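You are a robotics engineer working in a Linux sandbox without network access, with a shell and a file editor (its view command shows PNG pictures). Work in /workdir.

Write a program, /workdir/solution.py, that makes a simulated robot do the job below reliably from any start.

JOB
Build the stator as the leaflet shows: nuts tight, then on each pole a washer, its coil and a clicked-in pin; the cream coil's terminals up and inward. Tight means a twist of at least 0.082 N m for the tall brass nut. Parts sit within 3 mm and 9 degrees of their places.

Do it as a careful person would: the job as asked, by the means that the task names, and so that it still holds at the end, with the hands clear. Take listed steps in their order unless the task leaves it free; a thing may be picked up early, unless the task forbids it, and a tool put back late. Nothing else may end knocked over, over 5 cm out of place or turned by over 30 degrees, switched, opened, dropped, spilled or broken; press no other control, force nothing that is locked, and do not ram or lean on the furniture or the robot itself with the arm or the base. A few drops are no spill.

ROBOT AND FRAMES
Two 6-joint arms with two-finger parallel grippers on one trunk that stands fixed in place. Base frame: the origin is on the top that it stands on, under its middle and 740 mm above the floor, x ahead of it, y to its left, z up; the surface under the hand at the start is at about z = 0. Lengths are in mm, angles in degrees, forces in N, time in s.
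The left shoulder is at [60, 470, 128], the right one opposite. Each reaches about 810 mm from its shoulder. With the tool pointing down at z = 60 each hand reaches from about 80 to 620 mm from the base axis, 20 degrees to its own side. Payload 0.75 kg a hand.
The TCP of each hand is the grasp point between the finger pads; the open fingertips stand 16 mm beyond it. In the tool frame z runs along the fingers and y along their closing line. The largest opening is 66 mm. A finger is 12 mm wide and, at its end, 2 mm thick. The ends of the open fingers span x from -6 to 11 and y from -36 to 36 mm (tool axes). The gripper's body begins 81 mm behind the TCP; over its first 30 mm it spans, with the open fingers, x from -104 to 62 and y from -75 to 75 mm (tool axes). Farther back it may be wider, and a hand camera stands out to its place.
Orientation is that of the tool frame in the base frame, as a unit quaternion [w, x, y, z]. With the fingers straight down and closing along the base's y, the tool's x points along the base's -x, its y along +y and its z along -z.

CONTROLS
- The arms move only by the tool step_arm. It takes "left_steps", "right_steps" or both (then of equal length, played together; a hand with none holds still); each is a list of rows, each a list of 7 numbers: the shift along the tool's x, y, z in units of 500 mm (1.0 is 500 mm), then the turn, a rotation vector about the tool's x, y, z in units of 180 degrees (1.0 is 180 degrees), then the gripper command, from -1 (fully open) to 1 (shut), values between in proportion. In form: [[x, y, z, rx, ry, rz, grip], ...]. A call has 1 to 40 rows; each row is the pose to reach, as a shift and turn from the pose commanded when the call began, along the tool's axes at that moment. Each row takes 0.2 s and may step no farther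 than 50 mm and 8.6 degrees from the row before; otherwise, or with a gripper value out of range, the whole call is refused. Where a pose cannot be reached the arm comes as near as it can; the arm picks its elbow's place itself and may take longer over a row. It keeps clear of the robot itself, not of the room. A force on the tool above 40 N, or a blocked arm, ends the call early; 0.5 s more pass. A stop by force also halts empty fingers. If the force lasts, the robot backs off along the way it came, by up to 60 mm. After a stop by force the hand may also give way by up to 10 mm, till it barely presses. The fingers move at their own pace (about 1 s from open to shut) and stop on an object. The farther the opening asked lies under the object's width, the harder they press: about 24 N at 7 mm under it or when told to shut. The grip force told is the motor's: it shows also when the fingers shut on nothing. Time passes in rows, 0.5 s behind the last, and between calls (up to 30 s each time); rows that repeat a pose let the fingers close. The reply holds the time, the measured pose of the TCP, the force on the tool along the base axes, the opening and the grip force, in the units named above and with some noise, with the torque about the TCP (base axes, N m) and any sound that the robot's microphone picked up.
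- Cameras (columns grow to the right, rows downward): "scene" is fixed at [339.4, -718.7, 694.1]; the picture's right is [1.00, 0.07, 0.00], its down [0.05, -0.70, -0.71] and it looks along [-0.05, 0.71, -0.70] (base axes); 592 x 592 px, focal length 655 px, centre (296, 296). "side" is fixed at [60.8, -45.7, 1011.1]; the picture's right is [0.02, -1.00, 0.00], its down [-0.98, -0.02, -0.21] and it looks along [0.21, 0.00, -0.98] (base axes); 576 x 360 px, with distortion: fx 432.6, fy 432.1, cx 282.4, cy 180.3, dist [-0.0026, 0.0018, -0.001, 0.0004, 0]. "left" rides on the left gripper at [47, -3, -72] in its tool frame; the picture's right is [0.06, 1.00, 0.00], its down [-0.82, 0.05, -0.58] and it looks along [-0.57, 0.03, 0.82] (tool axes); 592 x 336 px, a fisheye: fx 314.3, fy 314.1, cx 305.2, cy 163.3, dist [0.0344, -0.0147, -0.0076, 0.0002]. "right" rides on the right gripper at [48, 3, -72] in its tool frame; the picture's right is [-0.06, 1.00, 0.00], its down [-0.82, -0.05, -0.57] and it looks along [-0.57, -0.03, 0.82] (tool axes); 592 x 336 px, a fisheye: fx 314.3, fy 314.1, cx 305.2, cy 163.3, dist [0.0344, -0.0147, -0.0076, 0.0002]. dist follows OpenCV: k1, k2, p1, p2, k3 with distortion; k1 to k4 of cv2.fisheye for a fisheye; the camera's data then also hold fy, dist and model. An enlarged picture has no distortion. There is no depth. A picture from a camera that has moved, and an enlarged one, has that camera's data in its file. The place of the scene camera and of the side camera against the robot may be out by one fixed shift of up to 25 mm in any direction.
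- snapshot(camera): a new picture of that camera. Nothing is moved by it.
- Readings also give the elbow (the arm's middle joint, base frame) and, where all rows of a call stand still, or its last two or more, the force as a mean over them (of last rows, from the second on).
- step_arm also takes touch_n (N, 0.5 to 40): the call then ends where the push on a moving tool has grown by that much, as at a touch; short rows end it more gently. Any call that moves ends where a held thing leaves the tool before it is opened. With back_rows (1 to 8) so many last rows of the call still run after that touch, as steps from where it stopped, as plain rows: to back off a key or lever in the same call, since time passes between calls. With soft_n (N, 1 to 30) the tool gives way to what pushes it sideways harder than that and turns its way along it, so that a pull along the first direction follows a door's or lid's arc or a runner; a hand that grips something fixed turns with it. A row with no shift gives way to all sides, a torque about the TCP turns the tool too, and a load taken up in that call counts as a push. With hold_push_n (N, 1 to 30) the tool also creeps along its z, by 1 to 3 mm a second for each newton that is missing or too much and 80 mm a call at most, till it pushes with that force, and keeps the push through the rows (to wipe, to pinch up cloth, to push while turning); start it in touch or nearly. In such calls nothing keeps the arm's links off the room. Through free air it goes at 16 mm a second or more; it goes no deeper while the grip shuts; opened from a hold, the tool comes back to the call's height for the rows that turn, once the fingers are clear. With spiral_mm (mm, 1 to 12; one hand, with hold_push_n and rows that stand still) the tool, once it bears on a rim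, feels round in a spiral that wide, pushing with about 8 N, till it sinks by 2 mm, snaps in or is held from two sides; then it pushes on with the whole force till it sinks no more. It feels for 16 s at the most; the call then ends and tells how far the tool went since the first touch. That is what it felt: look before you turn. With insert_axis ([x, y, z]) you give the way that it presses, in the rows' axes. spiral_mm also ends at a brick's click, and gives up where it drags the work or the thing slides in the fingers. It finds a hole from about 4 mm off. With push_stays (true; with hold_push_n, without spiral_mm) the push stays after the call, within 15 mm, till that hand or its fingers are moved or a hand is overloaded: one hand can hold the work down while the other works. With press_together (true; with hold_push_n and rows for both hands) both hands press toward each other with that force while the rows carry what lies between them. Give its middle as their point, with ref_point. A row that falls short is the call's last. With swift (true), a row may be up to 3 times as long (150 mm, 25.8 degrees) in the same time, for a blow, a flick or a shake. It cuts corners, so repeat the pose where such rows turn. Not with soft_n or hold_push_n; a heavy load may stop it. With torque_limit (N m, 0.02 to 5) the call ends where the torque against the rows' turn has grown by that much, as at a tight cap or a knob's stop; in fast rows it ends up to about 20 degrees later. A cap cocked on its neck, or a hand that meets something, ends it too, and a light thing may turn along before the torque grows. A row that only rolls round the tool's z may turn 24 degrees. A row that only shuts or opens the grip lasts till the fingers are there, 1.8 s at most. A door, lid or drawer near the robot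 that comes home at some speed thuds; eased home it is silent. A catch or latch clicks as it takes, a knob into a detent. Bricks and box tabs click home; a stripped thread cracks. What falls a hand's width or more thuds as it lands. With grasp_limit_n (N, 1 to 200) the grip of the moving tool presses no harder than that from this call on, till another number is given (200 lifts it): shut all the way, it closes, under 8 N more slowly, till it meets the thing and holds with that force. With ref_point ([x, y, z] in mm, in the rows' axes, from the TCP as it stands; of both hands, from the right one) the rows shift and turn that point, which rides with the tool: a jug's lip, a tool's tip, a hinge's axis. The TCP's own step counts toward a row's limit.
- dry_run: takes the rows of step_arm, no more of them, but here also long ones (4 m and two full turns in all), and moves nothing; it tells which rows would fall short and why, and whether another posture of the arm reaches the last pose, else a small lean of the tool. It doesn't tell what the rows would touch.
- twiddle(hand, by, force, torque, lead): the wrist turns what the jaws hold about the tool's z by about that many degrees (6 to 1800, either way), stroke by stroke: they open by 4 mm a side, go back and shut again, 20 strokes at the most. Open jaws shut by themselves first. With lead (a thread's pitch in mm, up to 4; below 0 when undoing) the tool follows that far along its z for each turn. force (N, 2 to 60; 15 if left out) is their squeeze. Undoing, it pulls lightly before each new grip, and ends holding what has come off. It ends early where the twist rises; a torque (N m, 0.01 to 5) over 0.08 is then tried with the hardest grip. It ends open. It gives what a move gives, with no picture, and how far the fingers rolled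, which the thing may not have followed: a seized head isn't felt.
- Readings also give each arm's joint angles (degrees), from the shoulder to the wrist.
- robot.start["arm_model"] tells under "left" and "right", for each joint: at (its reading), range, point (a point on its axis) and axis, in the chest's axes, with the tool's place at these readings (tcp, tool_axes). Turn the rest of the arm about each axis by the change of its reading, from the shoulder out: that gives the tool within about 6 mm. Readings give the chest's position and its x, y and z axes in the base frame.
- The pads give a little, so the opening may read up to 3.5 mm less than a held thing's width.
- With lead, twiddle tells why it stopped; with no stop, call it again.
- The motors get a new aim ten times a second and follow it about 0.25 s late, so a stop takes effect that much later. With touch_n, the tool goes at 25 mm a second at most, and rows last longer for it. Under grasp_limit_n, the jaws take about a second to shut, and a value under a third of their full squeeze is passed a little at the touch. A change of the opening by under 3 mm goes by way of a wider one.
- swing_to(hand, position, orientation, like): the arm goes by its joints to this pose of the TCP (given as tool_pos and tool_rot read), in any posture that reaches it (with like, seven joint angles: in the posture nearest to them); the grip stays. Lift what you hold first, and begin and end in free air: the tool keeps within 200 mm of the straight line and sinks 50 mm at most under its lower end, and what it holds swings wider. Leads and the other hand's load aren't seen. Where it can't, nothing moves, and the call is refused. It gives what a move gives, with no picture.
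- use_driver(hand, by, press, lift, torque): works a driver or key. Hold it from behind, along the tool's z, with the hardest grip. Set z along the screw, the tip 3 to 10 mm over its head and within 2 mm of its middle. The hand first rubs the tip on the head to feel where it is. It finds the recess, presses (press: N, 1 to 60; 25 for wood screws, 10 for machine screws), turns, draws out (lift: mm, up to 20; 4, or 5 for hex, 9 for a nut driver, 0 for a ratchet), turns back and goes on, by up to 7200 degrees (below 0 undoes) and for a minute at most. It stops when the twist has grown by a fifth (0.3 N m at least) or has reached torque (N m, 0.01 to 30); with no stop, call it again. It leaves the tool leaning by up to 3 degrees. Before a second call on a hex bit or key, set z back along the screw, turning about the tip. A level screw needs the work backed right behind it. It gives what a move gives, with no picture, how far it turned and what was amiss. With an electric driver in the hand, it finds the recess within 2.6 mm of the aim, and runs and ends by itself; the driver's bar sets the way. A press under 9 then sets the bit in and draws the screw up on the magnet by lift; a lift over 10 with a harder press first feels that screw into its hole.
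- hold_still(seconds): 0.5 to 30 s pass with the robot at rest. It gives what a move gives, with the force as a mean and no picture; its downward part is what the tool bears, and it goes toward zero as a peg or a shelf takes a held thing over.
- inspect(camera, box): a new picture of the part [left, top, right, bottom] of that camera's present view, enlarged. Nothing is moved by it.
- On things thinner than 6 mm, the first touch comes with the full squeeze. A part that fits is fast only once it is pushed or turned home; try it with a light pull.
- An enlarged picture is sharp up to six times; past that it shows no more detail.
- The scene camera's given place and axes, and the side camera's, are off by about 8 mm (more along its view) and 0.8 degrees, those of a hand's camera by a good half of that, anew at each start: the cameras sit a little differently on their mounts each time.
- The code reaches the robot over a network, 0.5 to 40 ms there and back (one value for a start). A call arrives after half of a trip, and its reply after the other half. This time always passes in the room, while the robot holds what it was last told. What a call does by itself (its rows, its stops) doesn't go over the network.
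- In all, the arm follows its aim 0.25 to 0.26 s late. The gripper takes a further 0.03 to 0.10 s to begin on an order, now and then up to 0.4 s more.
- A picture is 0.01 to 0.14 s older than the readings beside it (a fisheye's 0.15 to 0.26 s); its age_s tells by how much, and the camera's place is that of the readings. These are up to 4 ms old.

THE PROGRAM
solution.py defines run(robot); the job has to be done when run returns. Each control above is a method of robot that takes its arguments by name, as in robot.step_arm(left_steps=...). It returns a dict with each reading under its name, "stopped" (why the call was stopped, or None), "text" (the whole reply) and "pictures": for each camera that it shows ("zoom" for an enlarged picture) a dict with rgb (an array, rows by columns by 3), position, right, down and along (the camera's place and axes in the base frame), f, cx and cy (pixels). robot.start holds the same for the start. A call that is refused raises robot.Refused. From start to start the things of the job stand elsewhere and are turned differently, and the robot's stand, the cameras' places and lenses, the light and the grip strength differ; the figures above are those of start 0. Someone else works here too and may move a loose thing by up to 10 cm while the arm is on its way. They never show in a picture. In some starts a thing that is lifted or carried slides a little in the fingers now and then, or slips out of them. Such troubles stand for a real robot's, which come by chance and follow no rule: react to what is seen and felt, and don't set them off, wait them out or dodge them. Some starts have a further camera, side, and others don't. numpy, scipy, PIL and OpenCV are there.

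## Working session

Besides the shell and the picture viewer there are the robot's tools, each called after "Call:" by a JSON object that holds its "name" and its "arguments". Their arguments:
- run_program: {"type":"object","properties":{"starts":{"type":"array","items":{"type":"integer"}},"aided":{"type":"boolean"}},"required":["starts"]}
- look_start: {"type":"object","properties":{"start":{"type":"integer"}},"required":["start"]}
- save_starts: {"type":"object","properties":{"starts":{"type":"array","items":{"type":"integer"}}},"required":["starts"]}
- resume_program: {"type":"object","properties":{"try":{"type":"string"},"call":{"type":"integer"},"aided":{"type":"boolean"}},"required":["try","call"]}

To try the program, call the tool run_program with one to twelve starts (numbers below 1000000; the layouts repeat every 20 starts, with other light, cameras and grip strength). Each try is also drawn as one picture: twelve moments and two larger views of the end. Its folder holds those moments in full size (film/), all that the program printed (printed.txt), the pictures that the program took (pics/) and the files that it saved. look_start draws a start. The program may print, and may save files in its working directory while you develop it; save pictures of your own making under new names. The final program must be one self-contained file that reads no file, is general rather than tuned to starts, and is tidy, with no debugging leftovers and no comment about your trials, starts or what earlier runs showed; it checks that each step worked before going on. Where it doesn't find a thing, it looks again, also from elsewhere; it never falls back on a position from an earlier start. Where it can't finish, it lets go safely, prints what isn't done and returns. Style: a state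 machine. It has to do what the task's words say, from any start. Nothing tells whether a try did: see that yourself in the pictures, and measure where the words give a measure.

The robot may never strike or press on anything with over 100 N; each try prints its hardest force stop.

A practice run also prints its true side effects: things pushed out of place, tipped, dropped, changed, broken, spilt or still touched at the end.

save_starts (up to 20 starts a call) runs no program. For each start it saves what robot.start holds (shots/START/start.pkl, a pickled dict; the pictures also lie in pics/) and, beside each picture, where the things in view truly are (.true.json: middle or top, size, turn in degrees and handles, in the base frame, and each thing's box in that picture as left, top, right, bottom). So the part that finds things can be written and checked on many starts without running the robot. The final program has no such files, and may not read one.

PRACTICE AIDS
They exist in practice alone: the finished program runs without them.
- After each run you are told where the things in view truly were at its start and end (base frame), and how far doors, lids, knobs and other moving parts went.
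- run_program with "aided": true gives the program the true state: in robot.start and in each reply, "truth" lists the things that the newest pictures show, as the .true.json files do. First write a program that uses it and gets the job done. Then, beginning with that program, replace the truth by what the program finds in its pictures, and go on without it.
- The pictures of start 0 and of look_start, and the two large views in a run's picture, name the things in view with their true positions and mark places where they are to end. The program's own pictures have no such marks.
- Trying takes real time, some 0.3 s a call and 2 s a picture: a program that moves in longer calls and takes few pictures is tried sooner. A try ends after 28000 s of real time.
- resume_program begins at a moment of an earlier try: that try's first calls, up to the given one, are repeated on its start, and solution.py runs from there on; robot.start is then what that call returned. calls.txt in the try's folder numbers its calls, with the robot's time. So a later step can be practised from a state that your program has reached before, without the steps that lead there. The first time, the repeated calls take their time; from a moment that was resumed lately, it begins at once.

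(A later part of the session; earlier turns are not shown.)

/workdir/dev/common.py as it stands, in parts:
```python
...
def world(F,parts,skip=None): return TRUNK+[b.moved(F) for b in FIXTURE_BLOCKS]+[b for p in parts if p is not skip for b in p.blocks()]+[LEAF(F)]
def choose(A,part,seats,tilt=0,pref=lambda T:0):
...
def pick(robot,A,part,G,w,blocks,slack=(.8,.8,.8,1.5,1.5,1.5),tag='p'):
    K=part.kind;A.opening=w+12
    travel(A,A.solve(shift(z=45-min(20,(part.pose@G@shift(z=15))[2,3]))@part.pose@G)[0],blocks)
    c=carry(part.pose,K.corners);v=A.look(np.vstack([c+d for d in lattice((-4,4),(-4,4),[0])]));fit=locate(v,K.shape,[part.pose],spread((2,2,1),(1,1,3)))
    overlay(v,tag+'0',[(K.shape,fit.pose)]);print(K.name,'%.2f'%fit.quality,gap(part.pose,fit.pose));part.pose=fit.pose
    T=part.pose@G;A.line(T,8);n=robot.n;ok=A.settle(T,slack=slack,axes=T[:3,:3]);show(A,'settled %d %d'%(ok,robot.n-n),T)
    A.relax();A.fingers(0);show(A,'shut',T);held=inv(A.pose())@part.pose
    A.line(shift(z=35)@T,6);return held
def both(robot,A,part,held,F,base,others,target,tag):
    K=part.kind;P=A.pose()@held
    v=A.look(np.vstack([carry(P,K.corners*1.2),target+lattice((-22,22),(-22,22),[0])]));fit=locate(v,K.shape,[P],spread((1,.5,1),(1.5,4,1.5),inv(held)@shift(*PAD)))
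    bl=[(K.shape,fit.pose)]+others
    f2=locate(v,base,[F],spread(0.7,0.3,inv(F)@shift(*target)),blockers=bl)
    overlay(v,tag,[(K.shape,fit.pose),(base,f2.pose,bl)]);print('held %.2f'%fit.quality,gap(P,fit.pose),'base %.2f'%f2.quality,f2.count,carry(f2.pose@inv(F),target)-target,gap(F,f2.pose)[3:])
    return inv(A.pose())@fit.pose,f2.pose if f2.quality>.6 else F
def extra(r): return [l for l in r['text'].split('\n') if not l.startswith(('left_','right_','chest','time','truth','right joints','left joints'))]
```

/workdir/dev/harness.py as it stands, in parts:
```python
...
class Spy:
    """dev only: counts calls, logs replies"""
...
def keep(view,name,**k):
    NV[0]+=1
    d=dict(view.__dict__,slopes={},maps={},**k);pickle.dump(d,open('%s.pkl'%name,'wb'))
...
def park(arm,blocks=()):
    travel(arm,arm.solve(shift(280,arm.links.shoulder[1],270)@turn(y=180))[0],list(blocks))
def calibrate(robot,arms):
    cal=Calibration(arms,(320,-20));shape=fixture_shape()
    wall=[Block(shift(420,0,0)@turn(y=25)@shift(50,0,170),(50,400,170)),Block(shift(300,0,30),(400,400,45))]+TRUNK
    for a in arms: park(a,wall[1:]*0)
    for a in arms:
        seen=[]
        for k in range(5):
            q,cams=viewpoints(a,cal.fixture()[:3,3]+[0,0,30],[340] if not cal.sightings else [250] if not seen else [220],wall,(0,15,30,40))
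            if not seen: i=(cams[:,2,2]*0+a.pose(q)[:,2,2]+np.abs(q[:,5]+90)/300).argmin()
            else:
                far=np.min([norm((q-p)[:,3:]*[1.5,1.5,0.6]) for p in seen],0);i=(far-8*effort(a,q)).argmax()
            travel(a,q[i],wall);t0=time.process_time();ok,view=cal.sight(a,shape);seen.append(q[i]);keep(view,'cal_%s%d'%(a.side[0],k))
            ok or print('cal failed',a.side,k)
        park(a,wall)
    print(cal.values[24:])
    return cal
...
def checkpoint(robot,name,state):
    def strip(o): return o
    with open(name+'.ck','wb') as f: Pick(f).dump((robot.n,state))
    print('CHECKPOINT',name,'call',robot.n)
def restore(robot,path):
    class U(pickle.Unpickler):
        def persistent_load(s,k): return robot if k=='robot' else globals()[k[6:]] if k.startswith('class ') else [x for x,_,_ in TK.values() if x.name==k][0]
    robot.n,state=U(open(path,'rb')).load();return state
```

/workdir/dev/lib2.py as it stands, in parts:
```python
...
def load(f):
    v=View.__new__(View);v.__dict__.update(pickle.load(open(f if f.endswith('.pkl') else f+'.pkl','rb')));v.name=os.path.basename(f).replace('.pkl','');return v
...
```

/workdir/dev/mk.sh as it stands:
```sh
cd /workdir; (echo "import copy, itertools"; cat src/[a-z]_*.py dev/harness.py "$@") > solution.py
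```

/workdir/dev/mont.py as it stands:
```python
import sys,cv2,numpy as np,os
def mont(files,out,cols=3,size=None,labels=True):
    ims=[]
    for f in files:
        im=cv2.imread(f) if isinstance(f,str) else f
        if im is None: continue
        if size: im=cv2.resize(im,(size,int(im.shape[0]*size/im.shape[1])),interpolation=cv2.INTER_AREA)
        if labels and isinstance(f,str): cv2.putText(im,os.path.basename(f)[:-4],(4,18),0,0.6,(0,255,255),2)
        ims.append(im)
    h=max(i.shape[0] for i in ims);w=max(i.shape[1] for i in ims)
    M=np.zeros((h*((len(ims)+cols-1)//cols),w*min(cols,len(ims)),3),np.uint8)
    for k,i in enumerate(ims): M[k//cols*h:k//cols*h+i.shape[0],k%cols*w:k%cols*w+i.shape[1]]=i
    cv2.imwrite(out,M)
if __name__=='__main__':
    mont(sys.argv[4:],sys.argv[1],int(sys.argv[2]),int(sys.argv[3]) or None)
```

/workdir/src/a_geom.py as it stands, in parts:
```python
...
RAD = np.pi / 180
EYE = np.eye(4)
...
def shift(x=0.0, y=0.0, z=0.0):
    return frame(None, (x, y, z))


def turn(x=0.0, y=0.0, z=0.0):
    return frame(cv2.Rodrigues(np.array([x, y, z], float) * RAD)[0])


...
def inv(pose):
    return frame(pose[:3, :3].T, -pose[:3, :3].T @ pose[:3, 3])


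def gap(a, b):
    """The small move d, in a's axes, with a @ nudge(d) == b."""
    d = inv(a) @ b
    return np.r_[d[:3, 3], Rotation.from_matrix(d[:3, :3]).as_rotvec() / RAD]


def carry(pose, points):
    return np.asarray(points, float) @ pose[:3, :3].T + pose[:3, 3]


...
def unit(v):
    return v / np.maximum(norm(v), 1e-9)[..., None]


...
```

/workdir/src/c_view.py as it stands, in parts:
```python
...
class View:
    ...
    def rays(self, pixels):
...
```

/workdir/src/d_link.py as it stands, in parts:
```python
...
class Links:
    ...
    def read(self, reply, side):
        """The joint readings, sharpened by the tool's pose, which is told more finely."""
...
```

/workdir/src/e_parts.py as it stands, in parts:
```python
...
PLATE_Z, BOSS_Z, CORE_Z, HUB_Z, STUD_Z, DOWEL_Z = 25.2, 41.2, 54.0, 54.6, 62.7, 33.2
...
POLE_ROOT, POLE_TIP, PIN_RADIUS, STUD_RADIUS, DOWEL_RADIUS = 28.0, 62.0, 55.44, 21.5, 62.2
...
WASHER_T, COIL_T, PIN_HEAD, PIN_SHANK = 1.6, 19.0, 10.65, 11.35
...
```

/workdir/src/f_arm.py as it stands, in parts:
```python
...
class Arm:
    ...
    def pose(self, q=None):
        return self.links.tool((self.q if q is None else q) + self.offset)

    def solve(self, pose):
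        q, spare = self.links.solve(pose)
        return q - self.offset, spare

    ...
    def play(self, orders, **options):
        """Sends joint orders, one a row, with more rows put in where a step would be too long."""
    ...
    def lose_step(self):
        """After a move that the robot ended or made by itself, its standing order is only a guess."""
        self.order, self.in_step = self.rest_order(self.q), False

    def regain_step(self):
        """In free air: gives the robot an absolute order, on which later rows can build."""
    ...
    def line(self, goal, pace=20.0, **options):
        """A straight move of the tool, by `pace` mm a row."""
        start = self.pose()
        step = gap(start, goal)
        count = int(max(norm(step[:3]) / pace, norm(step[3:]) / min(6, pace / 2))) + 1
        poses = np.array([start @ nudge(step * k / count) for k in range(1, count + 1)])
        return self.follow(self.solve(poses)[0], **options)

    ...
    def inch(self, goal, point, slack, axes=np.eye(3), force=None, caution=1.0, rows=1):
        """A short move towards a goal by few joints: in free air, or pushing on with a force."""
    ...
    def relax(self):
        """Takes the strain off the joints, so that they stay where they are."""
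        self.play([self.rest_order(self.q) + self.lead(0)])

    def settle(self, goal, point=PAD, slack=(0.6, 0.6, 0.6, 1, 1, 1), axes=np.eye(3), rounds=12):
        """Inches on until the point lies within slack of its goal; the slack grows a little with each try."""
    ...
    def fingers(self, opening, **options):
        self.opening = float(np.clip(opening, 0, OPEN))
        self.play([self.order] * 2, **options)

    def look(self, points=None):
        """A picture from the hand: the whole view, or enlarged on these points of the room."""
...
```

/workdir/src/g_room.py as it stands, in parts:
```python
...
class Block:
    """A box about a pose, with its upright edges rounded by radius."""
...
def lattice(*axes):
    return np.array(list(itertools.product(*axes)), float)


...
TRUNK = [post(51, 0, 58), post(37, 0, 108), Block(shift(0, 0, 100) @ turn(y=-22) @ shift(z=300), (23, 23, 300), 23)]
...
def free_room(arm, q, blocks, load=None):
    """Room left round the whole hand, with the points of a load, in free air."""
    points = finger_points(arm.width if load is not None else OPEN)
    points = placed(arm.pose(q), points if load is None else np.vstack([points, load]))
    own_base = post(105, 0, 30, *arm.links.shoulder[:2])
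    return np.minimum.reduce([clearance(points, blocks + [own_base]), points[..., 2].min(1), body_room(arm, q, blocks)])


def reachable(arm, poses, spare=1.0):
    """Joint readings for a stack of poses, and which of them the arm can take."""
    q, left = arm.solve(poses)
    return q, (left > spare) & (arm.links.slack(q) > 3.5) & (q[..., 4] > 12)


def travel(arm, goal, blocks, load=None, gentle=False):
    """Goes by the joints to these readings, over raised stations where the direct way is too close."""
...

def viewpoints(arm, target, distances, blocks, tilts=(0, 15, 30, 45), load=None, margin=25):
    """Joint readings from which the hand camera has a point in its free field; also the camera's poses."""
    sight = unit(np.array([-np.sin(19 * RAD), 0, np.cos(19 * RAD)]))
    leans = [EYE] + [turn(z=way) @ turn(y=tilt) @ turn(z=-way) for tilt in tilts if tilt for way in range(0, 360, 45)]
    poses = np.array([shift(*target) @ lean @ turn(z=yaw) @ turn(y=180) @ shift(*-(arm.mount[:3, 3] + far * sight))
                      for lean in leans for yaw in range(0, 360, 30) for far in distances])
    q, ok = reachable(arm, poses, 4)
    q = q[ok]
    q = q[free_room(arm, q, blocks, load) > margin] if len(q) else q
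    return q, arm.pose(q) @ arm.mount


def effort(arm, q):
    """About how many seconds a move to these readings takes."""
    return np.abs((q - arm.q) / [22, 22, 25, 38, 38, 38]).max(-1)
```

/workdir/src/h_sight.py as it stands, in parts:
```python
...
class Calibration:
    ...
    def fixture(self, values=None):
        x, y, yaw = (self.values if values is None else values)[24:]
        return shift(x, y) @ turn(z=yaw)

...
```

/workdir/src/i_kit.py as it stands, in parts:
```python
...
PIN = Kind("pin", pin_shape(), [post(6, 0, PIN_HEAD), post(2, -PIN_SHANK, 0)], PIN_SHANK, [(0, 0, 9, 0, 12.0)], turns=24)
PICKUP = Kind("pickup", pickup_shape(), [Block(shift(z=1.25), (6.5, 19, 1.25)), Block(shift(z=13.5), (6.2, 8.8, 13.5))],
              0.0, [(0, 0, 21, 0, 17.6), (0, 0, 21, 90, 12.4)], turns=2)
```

View /tmp/m.png

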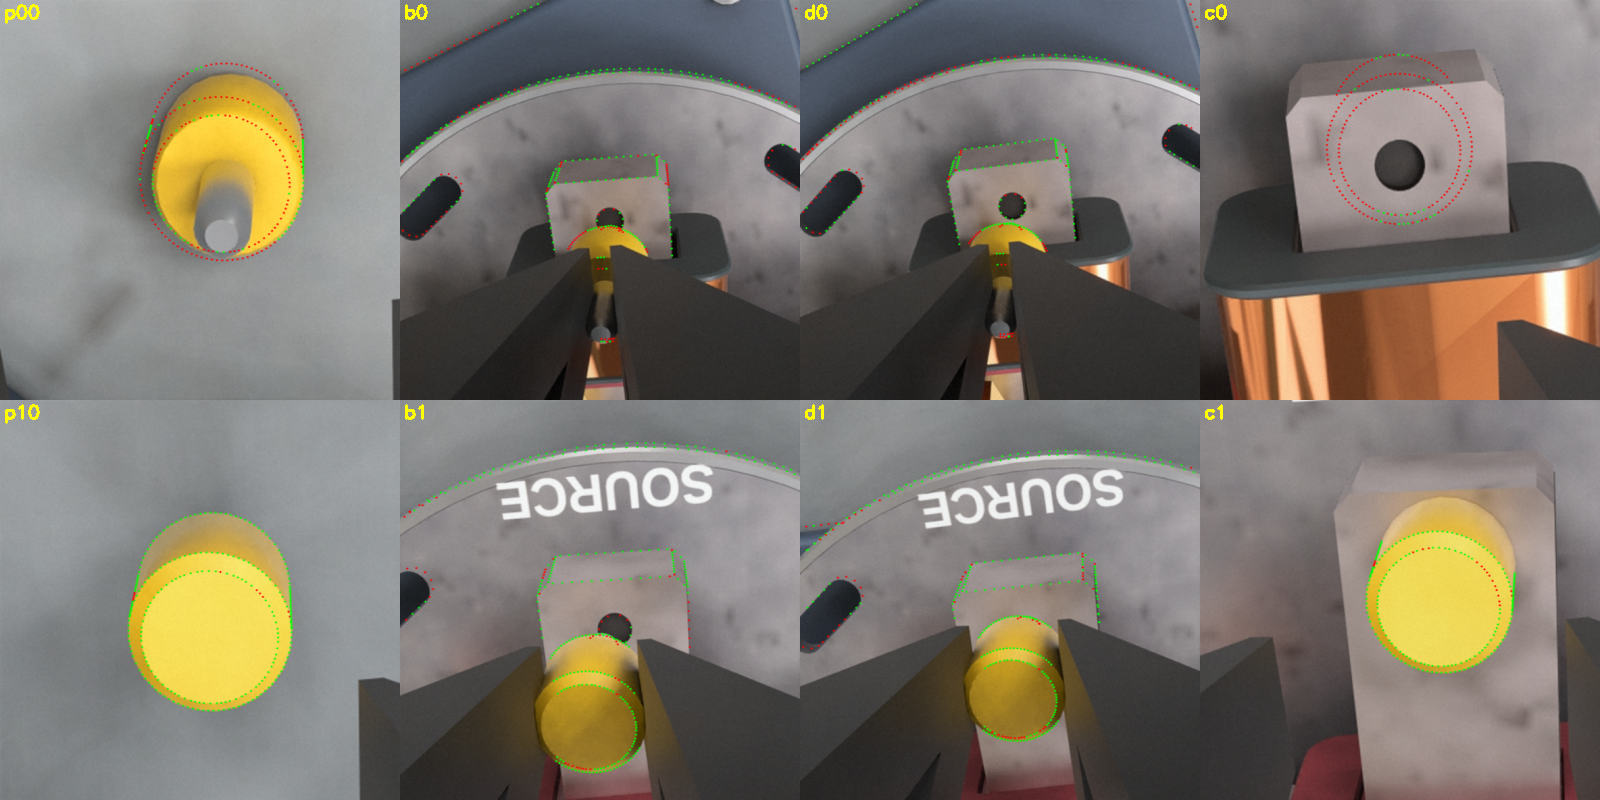

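```bash
cd /workdir; cat > dev/exp_p2.py <<'E'
def run(robot):
    robot=Spy(robot)
    arms,cal,parts,F,base,C,held,rel,others=restore(robot,'/workdir/runs/021_start0/pin1.ck');A=arms[0]
    W=[p for p in parts if p.kind is PIN][1];seat=F@rel
    P=carry(held,(0,0,-PIN_SHANK));ax=seat[:3,:3]
    def st(tag): print(tag,'#%d t%.0f'%(robot.n,robot.last['time']),inv(seat)[:3]@np.r_[carry(A.pose(),P),1],gap(seat,A.pose()@held)[3:],A.force,A.width,extra(robot.last))
    for dx,dy in ((0,1.3),(1.3,0),(0,-1.8),(-1.8,0),(1.8,1.8)):
        A.settle(seat@shift(dx,dy,13.5)@inv(held),P,(.35,.35,1.2,1.5,1.5,5),ax);st('at')
        A.inch(seat@shift(dx,dy,7)@inv(held),P,(.35,.35,1.2,3,3,5),ax,rows=3);st('inch')
        if (inv(seat)@A.pose()@held)[2,3]>10:
            A.play([A.order]*3,hold_push_n=5,spiral_mm=3);st('spiral');A.lose_step()
            if 'snap' in A.text: break
        A.line(shift(z=15)@A.pose(),4);A.in_step or A.regain_step()
        held,F=both(robot,A,W,held,F,base,others,seat[:3,3],'b');seat=F@rel;P=carry(held,(0,0,-PIN_SHANK))
    else:
        A.settle(seat@shift(0,0,13.5)@inv(held),P,(.35,.35,1.2,1.5,1.5,5),ax);A.line(seat@shift(z=-3)@inv(held),3);st('in')
    A.relax();A.fingers(20);A.line(shift(z=30)@A.pose(),8)
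    W=[p for p in parts if p.kind is PICKUP][0];rel=shift(DOWEL_RADIUS,0,PLATE_Z);seat=F@rel
    PICKUP.grips=PICKUP.grips[:34]
    G,w,seat=choose(A,W,[seat],0,lambda T:-500*T[:3,0]@seat[:3,0])
    held=pick(robot,A,W,G,w,world(F,parts,W),tag='k')
    travel(A,A.solve(seat@shift(0,0,45)@inv(held))[0],world(F,parts,W),carry(held,PICKUP.corners));A.line(seat@shift(0,0,16)@inv(held),8)
    held,F=both(robot,A,W,held,F,base,others,seat[:3,3],'kb');print('held',gap(inv(G),held));seat=F@rel;P=held[:3,3];ax=seat[:3,:3]
    k=robot.n;print(A.settle(seat@shift(z=10.5)@inv(held),P,(.35,.35,1.2,1,1.5,1),ax),robot.n-k);st('settled')
    checkpoint(robot,'pickup',(arms,cal,parts,F,base,C,held,rel,others))
    A.inch(seat@shift(z=5)@inv(held),P,(.35,.35,1.2,3,3,1),ax,rows=3);st('inch')
    A.line(seat@shift(z=-1)@inv(held),3);st('in')
    both(robot,A,W,held,F,base,others,seat[:3,3],'kd')
E
sh dev/mk.sh dev/common.py dev/exp_p2.py
```

```text
(no output)
```

Call:
{"name": "resume_program", "arguments": {"try": "021_start0", "call": 316, "aided": true}}

```text
start 0: the program ran to its end; ended at 641 s after 63 calls; force stops 0; side effects: mg pickup is still touched; picture: runs/022_start0/film.png
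truly, at the start (base frame, mm): five-pole core middle [424.0, 154.0, 6.0], turned -114.0 degrees; red pole washer middle [288.0, -194.0, 19.0], turned -86.0 degrees; cream source coil middle [180.0, -41.0, 18.0], turned -53.0 degrees; red pole washer middle [290.0, -226.0, 19.0], turned -86.0 degrees; copper lighting coil middle [218.0, 130.0, 15.0], turned 35.0 degrees; red pole washer middle [292.0, -258.0, 19.0], turned -86.0 degrees; green charging coil middle [245.0, 286.0, 15.0], turned 74.0 degrees; red pole washer middle [295.0, -290.0, 19.0], turned -86.0 degrees; green charging coil middle [463.0, 28.0, 15.0], turned 13.0 degrees; red pole washer middle [297.0, -322.0, 19.0], turned -86.0 degrees; copper lighting coil middle [211.0, 29.0, 15.0], turned -79.0 degrees; black pickup middle [78.0, -301.0, 14.0], turned 126.0 degrees; tall brass nut middle [462.0, -31.0, 6.0], turned 74.0 degrees; tall brass nut middle [395.0, -393.0, 6.0], turned 136.0 degrees; yellow locking pin middle [259.0, -71.0, 11.0], turned -61.0 degrees; yellow locking pin middle [272.0, 55.0, 11.0], turned 102.0 degrees
truly, at the end (base frame, mm): five-pole core middle [345.0, -50.0, 48.0], turned -91.0 degrees; red pole washer middle [339.0, -77.0, 47.0], turned -109.0 degrees; cream source coil middle [227.0, -42.0, 11.0], turned -89.0 degrees; red pole washer middle [319.0, -50.0, 47.0], turned -179.0 degrees; copper lighting coil middle [218.0, 130.0, 15.0], turned 35.0 degrees; red pole washer middle [378.0, -71.0, 47.0], turned -28.0 degrees; green charging coil middle [245.0, 286.0, 15.0], turned 74.0 degrees; red pole washer middle [297.0, -290.0, 19.0], turned -88.0 degrees; green charging coil middle [463.0, 28.0, 15.0], turned 13.0 degrees; red pole washer middle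 [298.0, -322.0, 19.0], turned -88.0 degrees; copper lighting coil middle [335.0, -87.0, 47.0], turned -109.0 degrees; black pickup middle [410.0, -50.0, 40.0], turned -91.0 degrees; tall brass nut middle [462.0, -31.0, 6.0], turned 74.0 degrees; tall brass nut middle [355.0, -71.0, 60.0], turned -179.0 degrees; yellow locking pin middle [304.0, -163.0, 6.0], turned 8.0 degrees; yellow locking pin middle [293.0, -49.0, 55.0], turned 89.0 degrees
at #317 t546 [0.14 1.21 2.57] [-0.95 -0.02  0.29] [-0.3  0.4 -0.3] 10.4 []
inch #318 t548 [ 0.3   2.03 -1.82] [-0.46 -0.34 -2.51] [0.4 1.1 4.1] 10.4 []
held 0.93 [-0.02  0.11  0.05  0.59  0.32 -0.01] base 0.77 213 [-0.06  0.84 -0.17] [ 0.01 -0.04  0.  ]
at #328 t561 [ 1.31 -0.46  1.81] [ 0.17 -1.19  0.26] [ 1.8  2.7 -0.8] 10.4 []
inch #329 t563 [ 1.57  0.15 -1.53] [ 0.59 -1.42 -0.88] [-0.8 -2.   1.1] 10.4 []
held 0.95 [-0.02 -0.   -0.03  0.04  0.03 -0.01] base 0.75 227 [ 0.08 -0.28 -0.02] [ 0.06  0.07 -0.03]
at #334 t569 [-0.12 -1.56  2.91] [ 1.24 -1.61 -0.53] [ 1.4  1.9 -0.4] 10.4 []
inch #335 t571 [-0.62 -2.08 -1.74] [ 1.38 -1.83 -0.65] [0.1 0.8 3.6] 10.4 []
held 0.93 [ 0.   -0.02  0.09  0.12  0.05  0.03] base 0.72 218 [-0.05  0.07  0.01] [-0.11  0.04  0.01]
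at #340 t578 [-1.7   0.11  2.61] [ 0.16 -0.74  0.07] [-0.1  0.7  0.1] 10.4 []
inch #341 t580 [-1.32 -0.36 -3.58] [ 0.49 -1.07  0.01] [1.3 1.7 3. ] 10.4 []
held 0.85 [ 0.15 -0.   -0.04 -0.07 -1.38 -0.03] base 0.73 225 [ 0.53  0.1  -0.22] [-0.05  0.02  0.11]
at #345 t585 [1.65 1.88 1.49] [0.25 0.1  0.25] [1.  0.3 0.4] 10.4 []
inch #346 t586 [ 1.89  1.97 -1.13] [ 0.51 -0.21 -2.96] [-0.9 -0.5  1.9] 10.4 []
spiral #347 t592 [ -0.26  -0.08 -10.29] [-0.33  0.25 -2.86] [ 0.3 -1.2 -2.1] 10.4 ['the right tool went since the first touch: [0.0, -0.1, -5.2]', 'stopped in row 3 (right hand): it sank and bears again, or is held from two sides; the commanded pose is now the measured one']
held 0.87 [-0.08  0.   -0.1   0.06  0.56  0.05] base 0.79 219 [-0.35 -0.09 -0.56] [-0.04  0.04  0.03]
in #356 t605 [ -0.23  -0.36 -10.37] [-0.3  -0.    0.01] [-0.8 -1.1  4.5] 10.4 ['heard: snap']
pickup 0.82 [ 0.86 -2.61  0.49  0.15 -0.02 -0.24]
settled 1 5 t621.0 #367 [-0.5  -0.15 -0.57  0.26 -0.03 -0.08] F [-0.4  0.1 -0.9] w 29.5 g 0.0 
shut t622.9 #369 [-0.47 -1.21 -0.59  0.48  0.17 -0.13] F [-0.2 -0.2  0.1] w 16.9 g 23.9 
held 0.90 [-0.23  1.48  0.12  0.13  0.06 -0.15] base 0.84 107 [0.15 0.65 0.86] [ 0.04  0.01 -0.01]
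held [ 0.15  0.01 -0.48 -0.35  0.23 -0.28]
True 3
settled #376 t637 [-0.34 -0.02 10.83] [-0.32  0.4  -0.03] [-1.5 -1.7 -1. ] 16.9 []
CHECKPOINT pickup call 376
inch #377 t639 [-0.33  0.29  6.15] [-0.53  0.67 -0.05] [2.3 2.8 1.6] 16.9 []
in #378 t641 [-0.1   0.15  1.67] [ 0.16  0.12 -0.07] [1.  2.7 4.9] 16.9 []
held 0.80 [-0.02  0.01 -0.04 -0.05  0.01  0.1 ] base 0.89 81 [-0.46 -0.61  0.31] [0.07 0.05 0.17]
```

```bash
cd /workdir; ls runs/006_start1 runs/006_start10 shots/1/pics; ls shots | tr '\n' ' '; python3 - <<'E'
import pickle,numpy as np
np.set_printoptions(precision=2,suppress=True,linewidth=200)
for s in range(20):
    st=pickle.load(open(f'shots/{s}/start.pkl','rb'));p=st['pictures']
    print(s,list(p),np.round(p['scene']['position']),np.array(p['scene']['along']),round(p['scene']['f']),np.round(st['left_tool_pos']),np.round(st['right_tool_pos']))
E
python3 dev/mont.py /tmp/m.png 4 440 $(for s in 1 2 3 4 5 6 7 8 9 10 11 12; do echo shots/$s/pics/000_scene.png; done)
```

```text
runs/006_start1:
calls.txt
dith0.pkl
dith0.png
dith1.pkl
dith1.png
film
film.png
fing0.pkl
fing0.png
fing1.pkl
fing1.png
fing2.pkl
fing2.png
fing3.pkl
fing3.png
log.pkl
pics
printed.txt
ramp0.pkl
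ramp0.png
ramp2.pkl
ramp2.png
solution.py
start.pkl
uni0_0.pkl
uni0_0.png
uni0_1.pkl
uni0_1.png
uni2_0.pkl
uni2_0.png
uni2_1.pkl
uni2_1.png

runs/006_start10:
calls.txt
dith0.pkl
dith0.png
dith1.pkl
dith1.png
film
film.png
fing0.pkl
fing0.png
fing1.pkl
fing1.png
fing2.pkl
fing2.png
fing3.pkl
fing3.png
log.pkl
pics
printed.txt
ramp0.pkl
ramp0.png
ramp2.pkl
ramp2.png
solution.py
start.pkl
uni0_0.pkl
uni0_0.png
uni0_1.pkl
uni0_1.png
uni2_0.pkl
uni2_0.png
uni2_1.pkl
uni2_1.png

shots/1/pics:
000_left.json
000_left.png
000_left.true.json
000_right.json
000_right.png
000_right.true.json
000_scene.json
000_scene.png
000_scene.true.json
000_side.json
000_side.png
000_side.true.json
0 1 10 11 12 13 14 15 16 17 18 19 2 3 4 5 6 7 8 9 0 ['scene', 'right', 'left', 'side'] [ 339. -719.  694.] [-0.05  0.71 -0.7 ] 655 [328. 135. 236.] [ 334. -118.  236.]
1 ['scene', 'right', 'left', 'side'] [ 340. -835.  725.] [-0.02  0.77 -0.64] 654 [338. 248. 237.] [289. -24. 235.]
2 ['scene', 'right', 'left', 'side'] [  27. -120. 1011.] [ 0.26  0.14 -0.95] 669 [326. 138. 236.] [ 326. -141.  237.]
3 ['scene', 'right', 'left', 'side'] [ 452. -704.  743.] [-0.14  0.67 -0.73] 655 [354. 224. 237.] [ 339. -101.  236.]
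4 ['scene', 'right', 'left', 'side'] [ 578. -674.  680.] [-0.32  0.65 -0.69] 622 [343.  94. 236.] [ 318. -156.  276.]
5 ['scene', 'right', 'left', 'side'] [ 577. -637.  618.] [-0.3   0.73 -0.61] 673 [334. 252. 275.] [288. -40. 266.]
6 ['scene', 'right', 'left', 'side'] [-254. -489.  760.] [ 0.52  0.49 -0.7 ] 630 [340. 245. 265.] [342. -93. 236.]
7 ['scene', 'right', 'left', 'side'] [-188.  233.  852.] [ 0.46 -0.41 -0.79] 658 [289.  21. 235.] [ 349. -442.  333.]
8 ['scene', 'right', 'left', 'side'] [ -18. -861.  502.] [ 0.31  0.84 -0.45] 589 [395. 471. 204.] [ 300. -403.  331.]
9 ['scene', 'right', 'left', 'side'] [-177.  391.  856.] [ 0.46 -0.41 -0.79] 762 [344. 239. 238.] [285. -57. 274.]
10 ['scene', 'right', 'left', 'side'] [ 447. -668.  642.] [-0.27  0.75 -0.6 ] 679 [319. 155. 264.] [ 332. -122.  236.]
11 ['scene', 'right', 'left', 'side'] [ 500. -895.  381.] [-0.27  0.9  -0.34] 749 [331. 127. 257.] [ 331. -126.  236.]
12 ['scene', 'right', 'left', 'side'] [ 527. -625.  724.] [-0.23  0.68 -0.7 ] 687 [315. 276. 277.] [289. -24. 234.]
13 ['scene', 'right', 'left', 'side'] [-283.  524.  736.] [ 0.56 -0.54 -0.63] 801 [327. 138. 236.] [ 305. -180.  237.]
14 ['scene', 'right', 'left', 'side'] [ 457. -645.  696.] [-0.18  0.68 -0.71] 790 [303. 183. 274.] [ 271. -103.  288.]
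15 ['scene', 'right', 'left', 'side'] [-291.  473.  789.] [ 0.49 -0.52 -0.7 ] 631 [292. 201. 306.] [349. -58. 235.]
16 ['scene', 'right', 'left', 'side'] [-182.  379.  778.] [ 0.5  -0.45 -0.74] 791 [331. 127. 236.] [ 318. -156.  237.]
17 ['scene', 'right', 'left', 'side'] [  54.  -24. 1025.] [ 0.19 -0.03 -0.98] 640 [334. 119. 236.] [ 318. -157.  237.]
18 ['scene', 'right', 'left', 'side'] [-354.  523.  516.] [ 0.71 -0.56 -0.43] 808 [316. 161. 260.] [279. -78. 277.]
19 ['scene', 'right', 'left', 'side'] [-67. 520. 733.] [ 0.33 -0.61 -0.72] 622 [320. 152. 237.] [273. -98. 277.]
```

View /tmp/m.png

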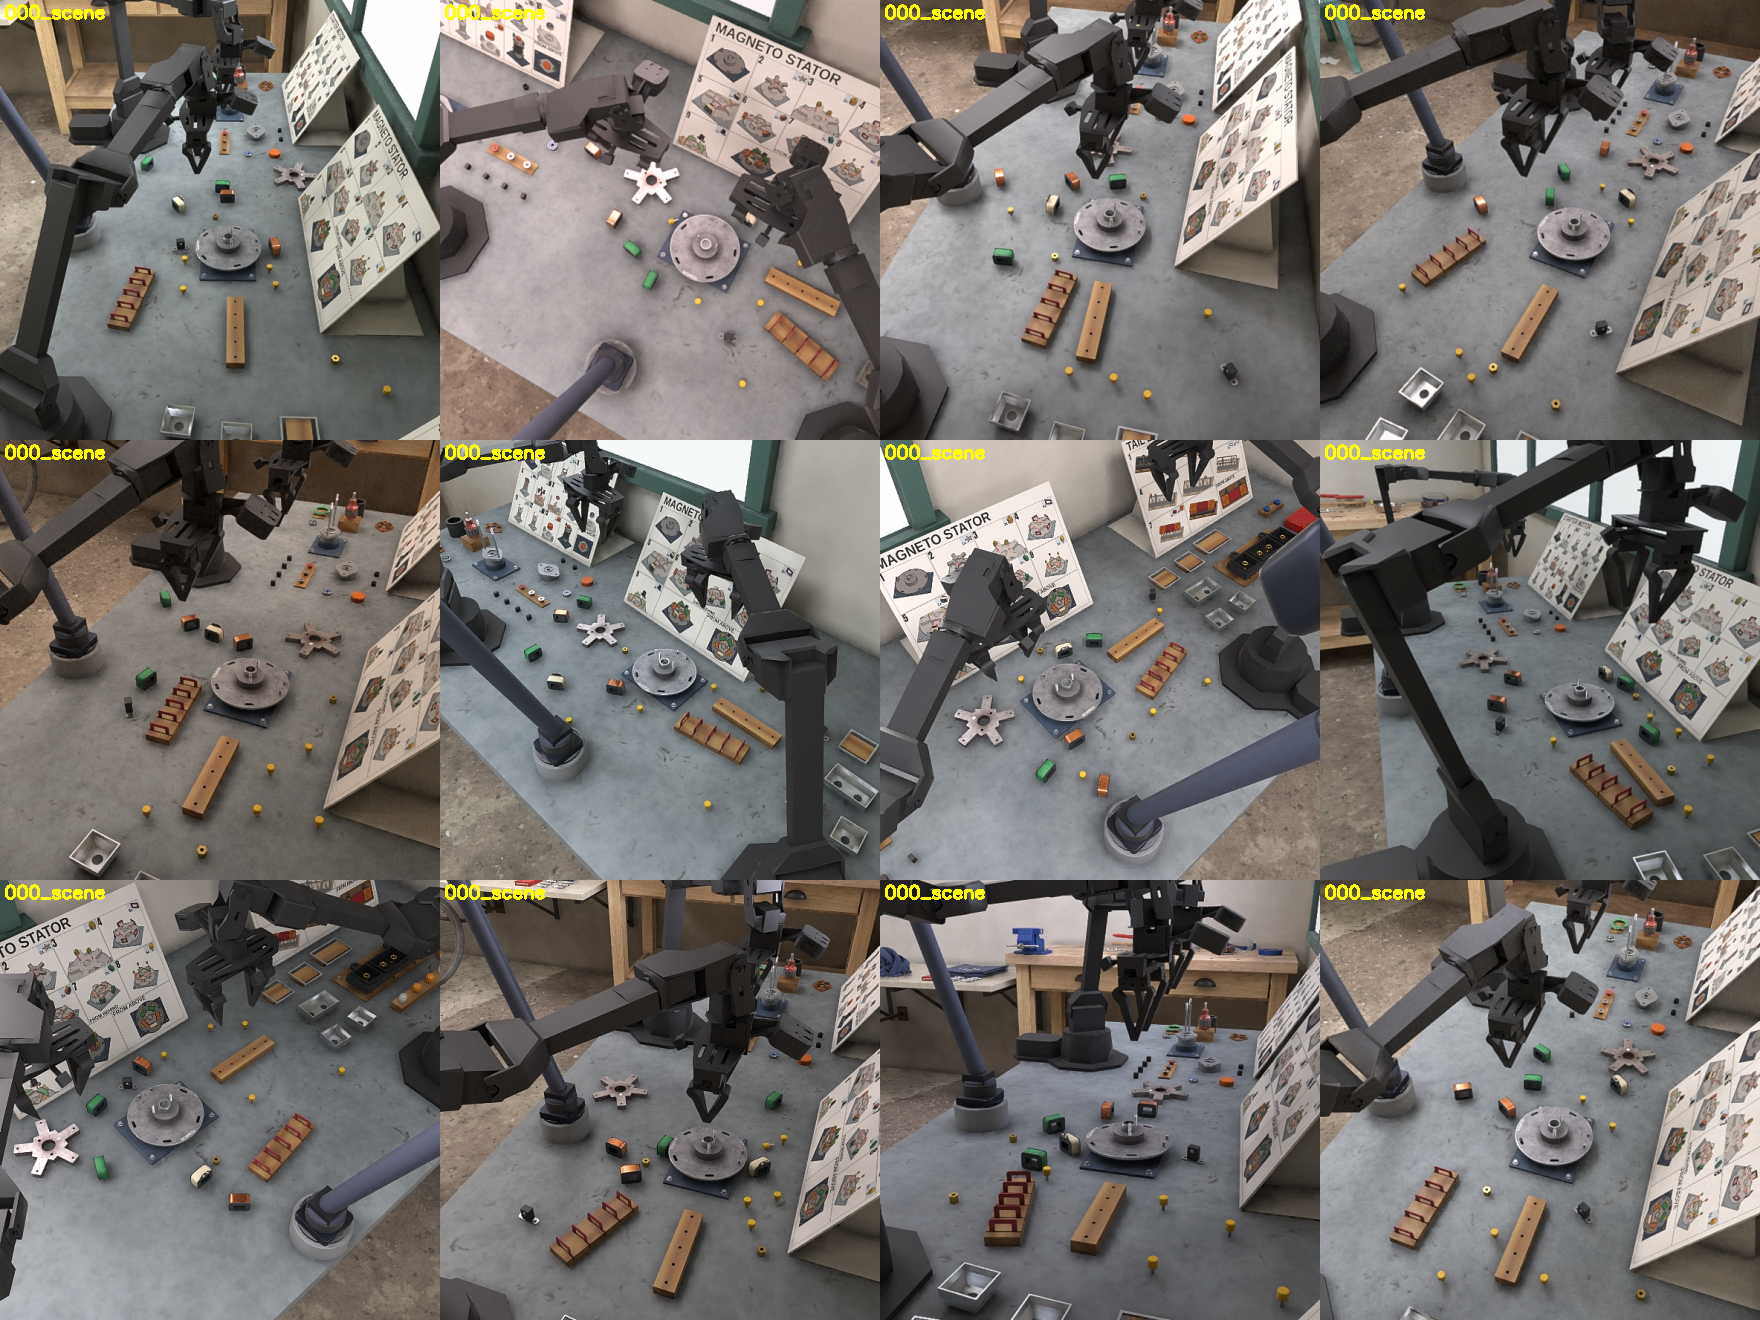

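```bash
cd /workdir; cat dev/exp_nut2.py dev/exp_nut3.py; python3 - <<'E'
s=open('src/g_room.py').read()
a=s.index('def viewpoints');b=s.index('def effort')
s=s[:a]+'''def viewpoints(arm, target, distance, blocks, aside=19.0):
    """Joint readings from which the hand camera sees a point, so many degrees aside from the tool's z."""
    sight = np.array([-np.sin(aside * RAD), 0, np.cos(aside * RAD)])
    leans = [EYE] + [turn(z=way) @ turn(y=tilt) @ turn(z=-way) for tilt in (15, 30, 40) for way in range(0, 360, 45)]
    poses = np.array([shift(*target) @ lean @ turn(z=yaw) @ turn(y=180) @ shift(*-(arm.mount[:3, 3] + distance * sight))
                      for lean in leans for yaw in range(0, 360, 30)])
    q, ok = reachable(arm, poses, 4)
    q = q[ok]
    return q[free_room(arm, q, blocks) > 25] if len(q) else q


'''+s[b:]
open('src/g_room.py','w').write(s)
s=open('dev/harness.py').read()
s=s.replace("q,cams=viewpoints(a,cal.fixture()[:3,3]+[0,0,30],[340] if not cal.sightings else [250] if not seen else [220],wall,(0,15,30,40))","q=viewpoints(a,cal.fixture()[:3,3]+[0,0,30],340 if not cal.sightings else 250 if not seen else 220,wall)").replace("cams[:,2,2]*0+","")
open('dev/harness.py','w').write(s)
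E
cat > dev/exp_s.py <<'E'
def run(robot):
    robot=Spy(robot)
    arms=[Arm(robot,s) for s in ('right','left')];cal=calibrate(robot,arms);F=cal.fixture();checkpoint(robot,'cal',(arms,cal))
    wall=[Block(shift(400,0,0)@turn(y=25)@shift(50,0,170),(50,900,170)),Block(shift(300,0,30),(400,900,45))]+TRUNK
    n=0
    for A,ys in zip(arms,((-340,-130),(290,80))):
        for k,y in enumerate(ys):
            for x in (120,310,500)[::1-2*k]:
                T=np.array([x,F[1,3]+y,0]);q=viewpoints(A,T,350,wall,29)
                if not len(q): print('none',T);continue
                ray=unit((A.pose(q)@A.mount)[:,:3,3]-T);lean=np.arccos(ray[:,2])/RAD;i=(np.maximum(lean,15)/6+effort(A,q)).argmin()
                travel(A,q[i],wall);v=A.look(carry(A.pose()@A.mount,400*A.lens.rays(A.lens.centre+lattice((-145,145),(-165,125)))));keep(v,'s%02d'%n,F=F);n+=1
                if n in(6,12): print('%.0f'%lean[i],end=' ')
        park(A,wall)
    print(robot.last['time'])
E
sh dev/mk.sh dev/exp_s.py
```

```text
def run(robot):
    robot=Spy(robot)
    arms,cal,parts,F,base,held,seat=restore(robot,'/workdir/runs/013_start0/nut.ck');A=arms[0];S=A.links.sign
    def st(tag): print(tag,'#%d t%.0f'%(robot.n,robot.last['time']),gap(seat,A.pose()@held),'J6 %.1f'%(S*A.q[5]),A.force,A.width,A.moment[2],A.stopped or '')
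    def hold(z):
        q=A.solve(shift(z=z)@seat@inv(held))[0];q[5]=A.q[5]
        A.inch(A.pose(q),np.array([0,0,11.6]),(1,1,1,2,2,9))
    total=0;z=5
    for k in range(12):
        a0=S*A.q[5];ok=A.roll(160-S*A.order[5],torque_limit=0.06);total+=S*A.q[5]-a0;st('turned %.0f'%total)
        if not ok: print(extra(robot.last));break
        A.fingers(19);A.roll(-300);hold(5-total/360*.8);A.fingers(0)
    checkpoint(robot,'nut',(arms,cal,parts,F,base,held,seat))
    hold(0)
    for k in range(10):
        A.roll(1.5);A.note(robot.hold_still(seconds=1));st('tight %.1f'%(S*(A.order[5]-A.q[5])));
        if abs(A.moment[2])>0.3: break
    print(extra(robot.last))
    A.fingers(22);P=A.pose()@held;v=A.look(carry(P,NUT.corners*2));fit=locate(v,NUT.shape,[shift(z=z)@seat@turn(z=a) for a in (0,15,30,45) for z in (0,2)],spread((.5,.5,1.5),(1,1,8)))
    overlay(v,'t0',[(NUT.shape,fit.pose)]);print(fit.quality,gap(seat,fit.pose),told(robot,'nut',seat[:3,3]))
def run(robot):
    robot=Spy(robot)
    arms,cal,parts,F,base,held,seat=restore(robot,'/workdir/runs/015_start0/nut.ck');A=arms[0];S=A.links.sign
    def st(tag): print(tag,'%.1f'%gap(seat,A.pose()@held)[2],'J6 %.1f'%(S*A.q[5]),A.width,A.moment[2],robot.last['right_grasp_force'],told(robot,'nut',seat[:3,3])[0][1],A.stopped or '',extra(robot.last) or '')
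    A.relax();st('relax');print(A.force)
    for k in range(9):
        A.roll(4,2);st('t %.1f'%(S*(A.order[5]-A.q[5])))
    for k in range(9):
        A.roll(-3,2);st('b %.1f'%(S*(A.order[5]-A.q[5])))
    for k in range(6):
        A.roll(8,2);st('t %.1f'%(S*(A.order[5]-A.q[5])))
    print(robot.last['text'])
```

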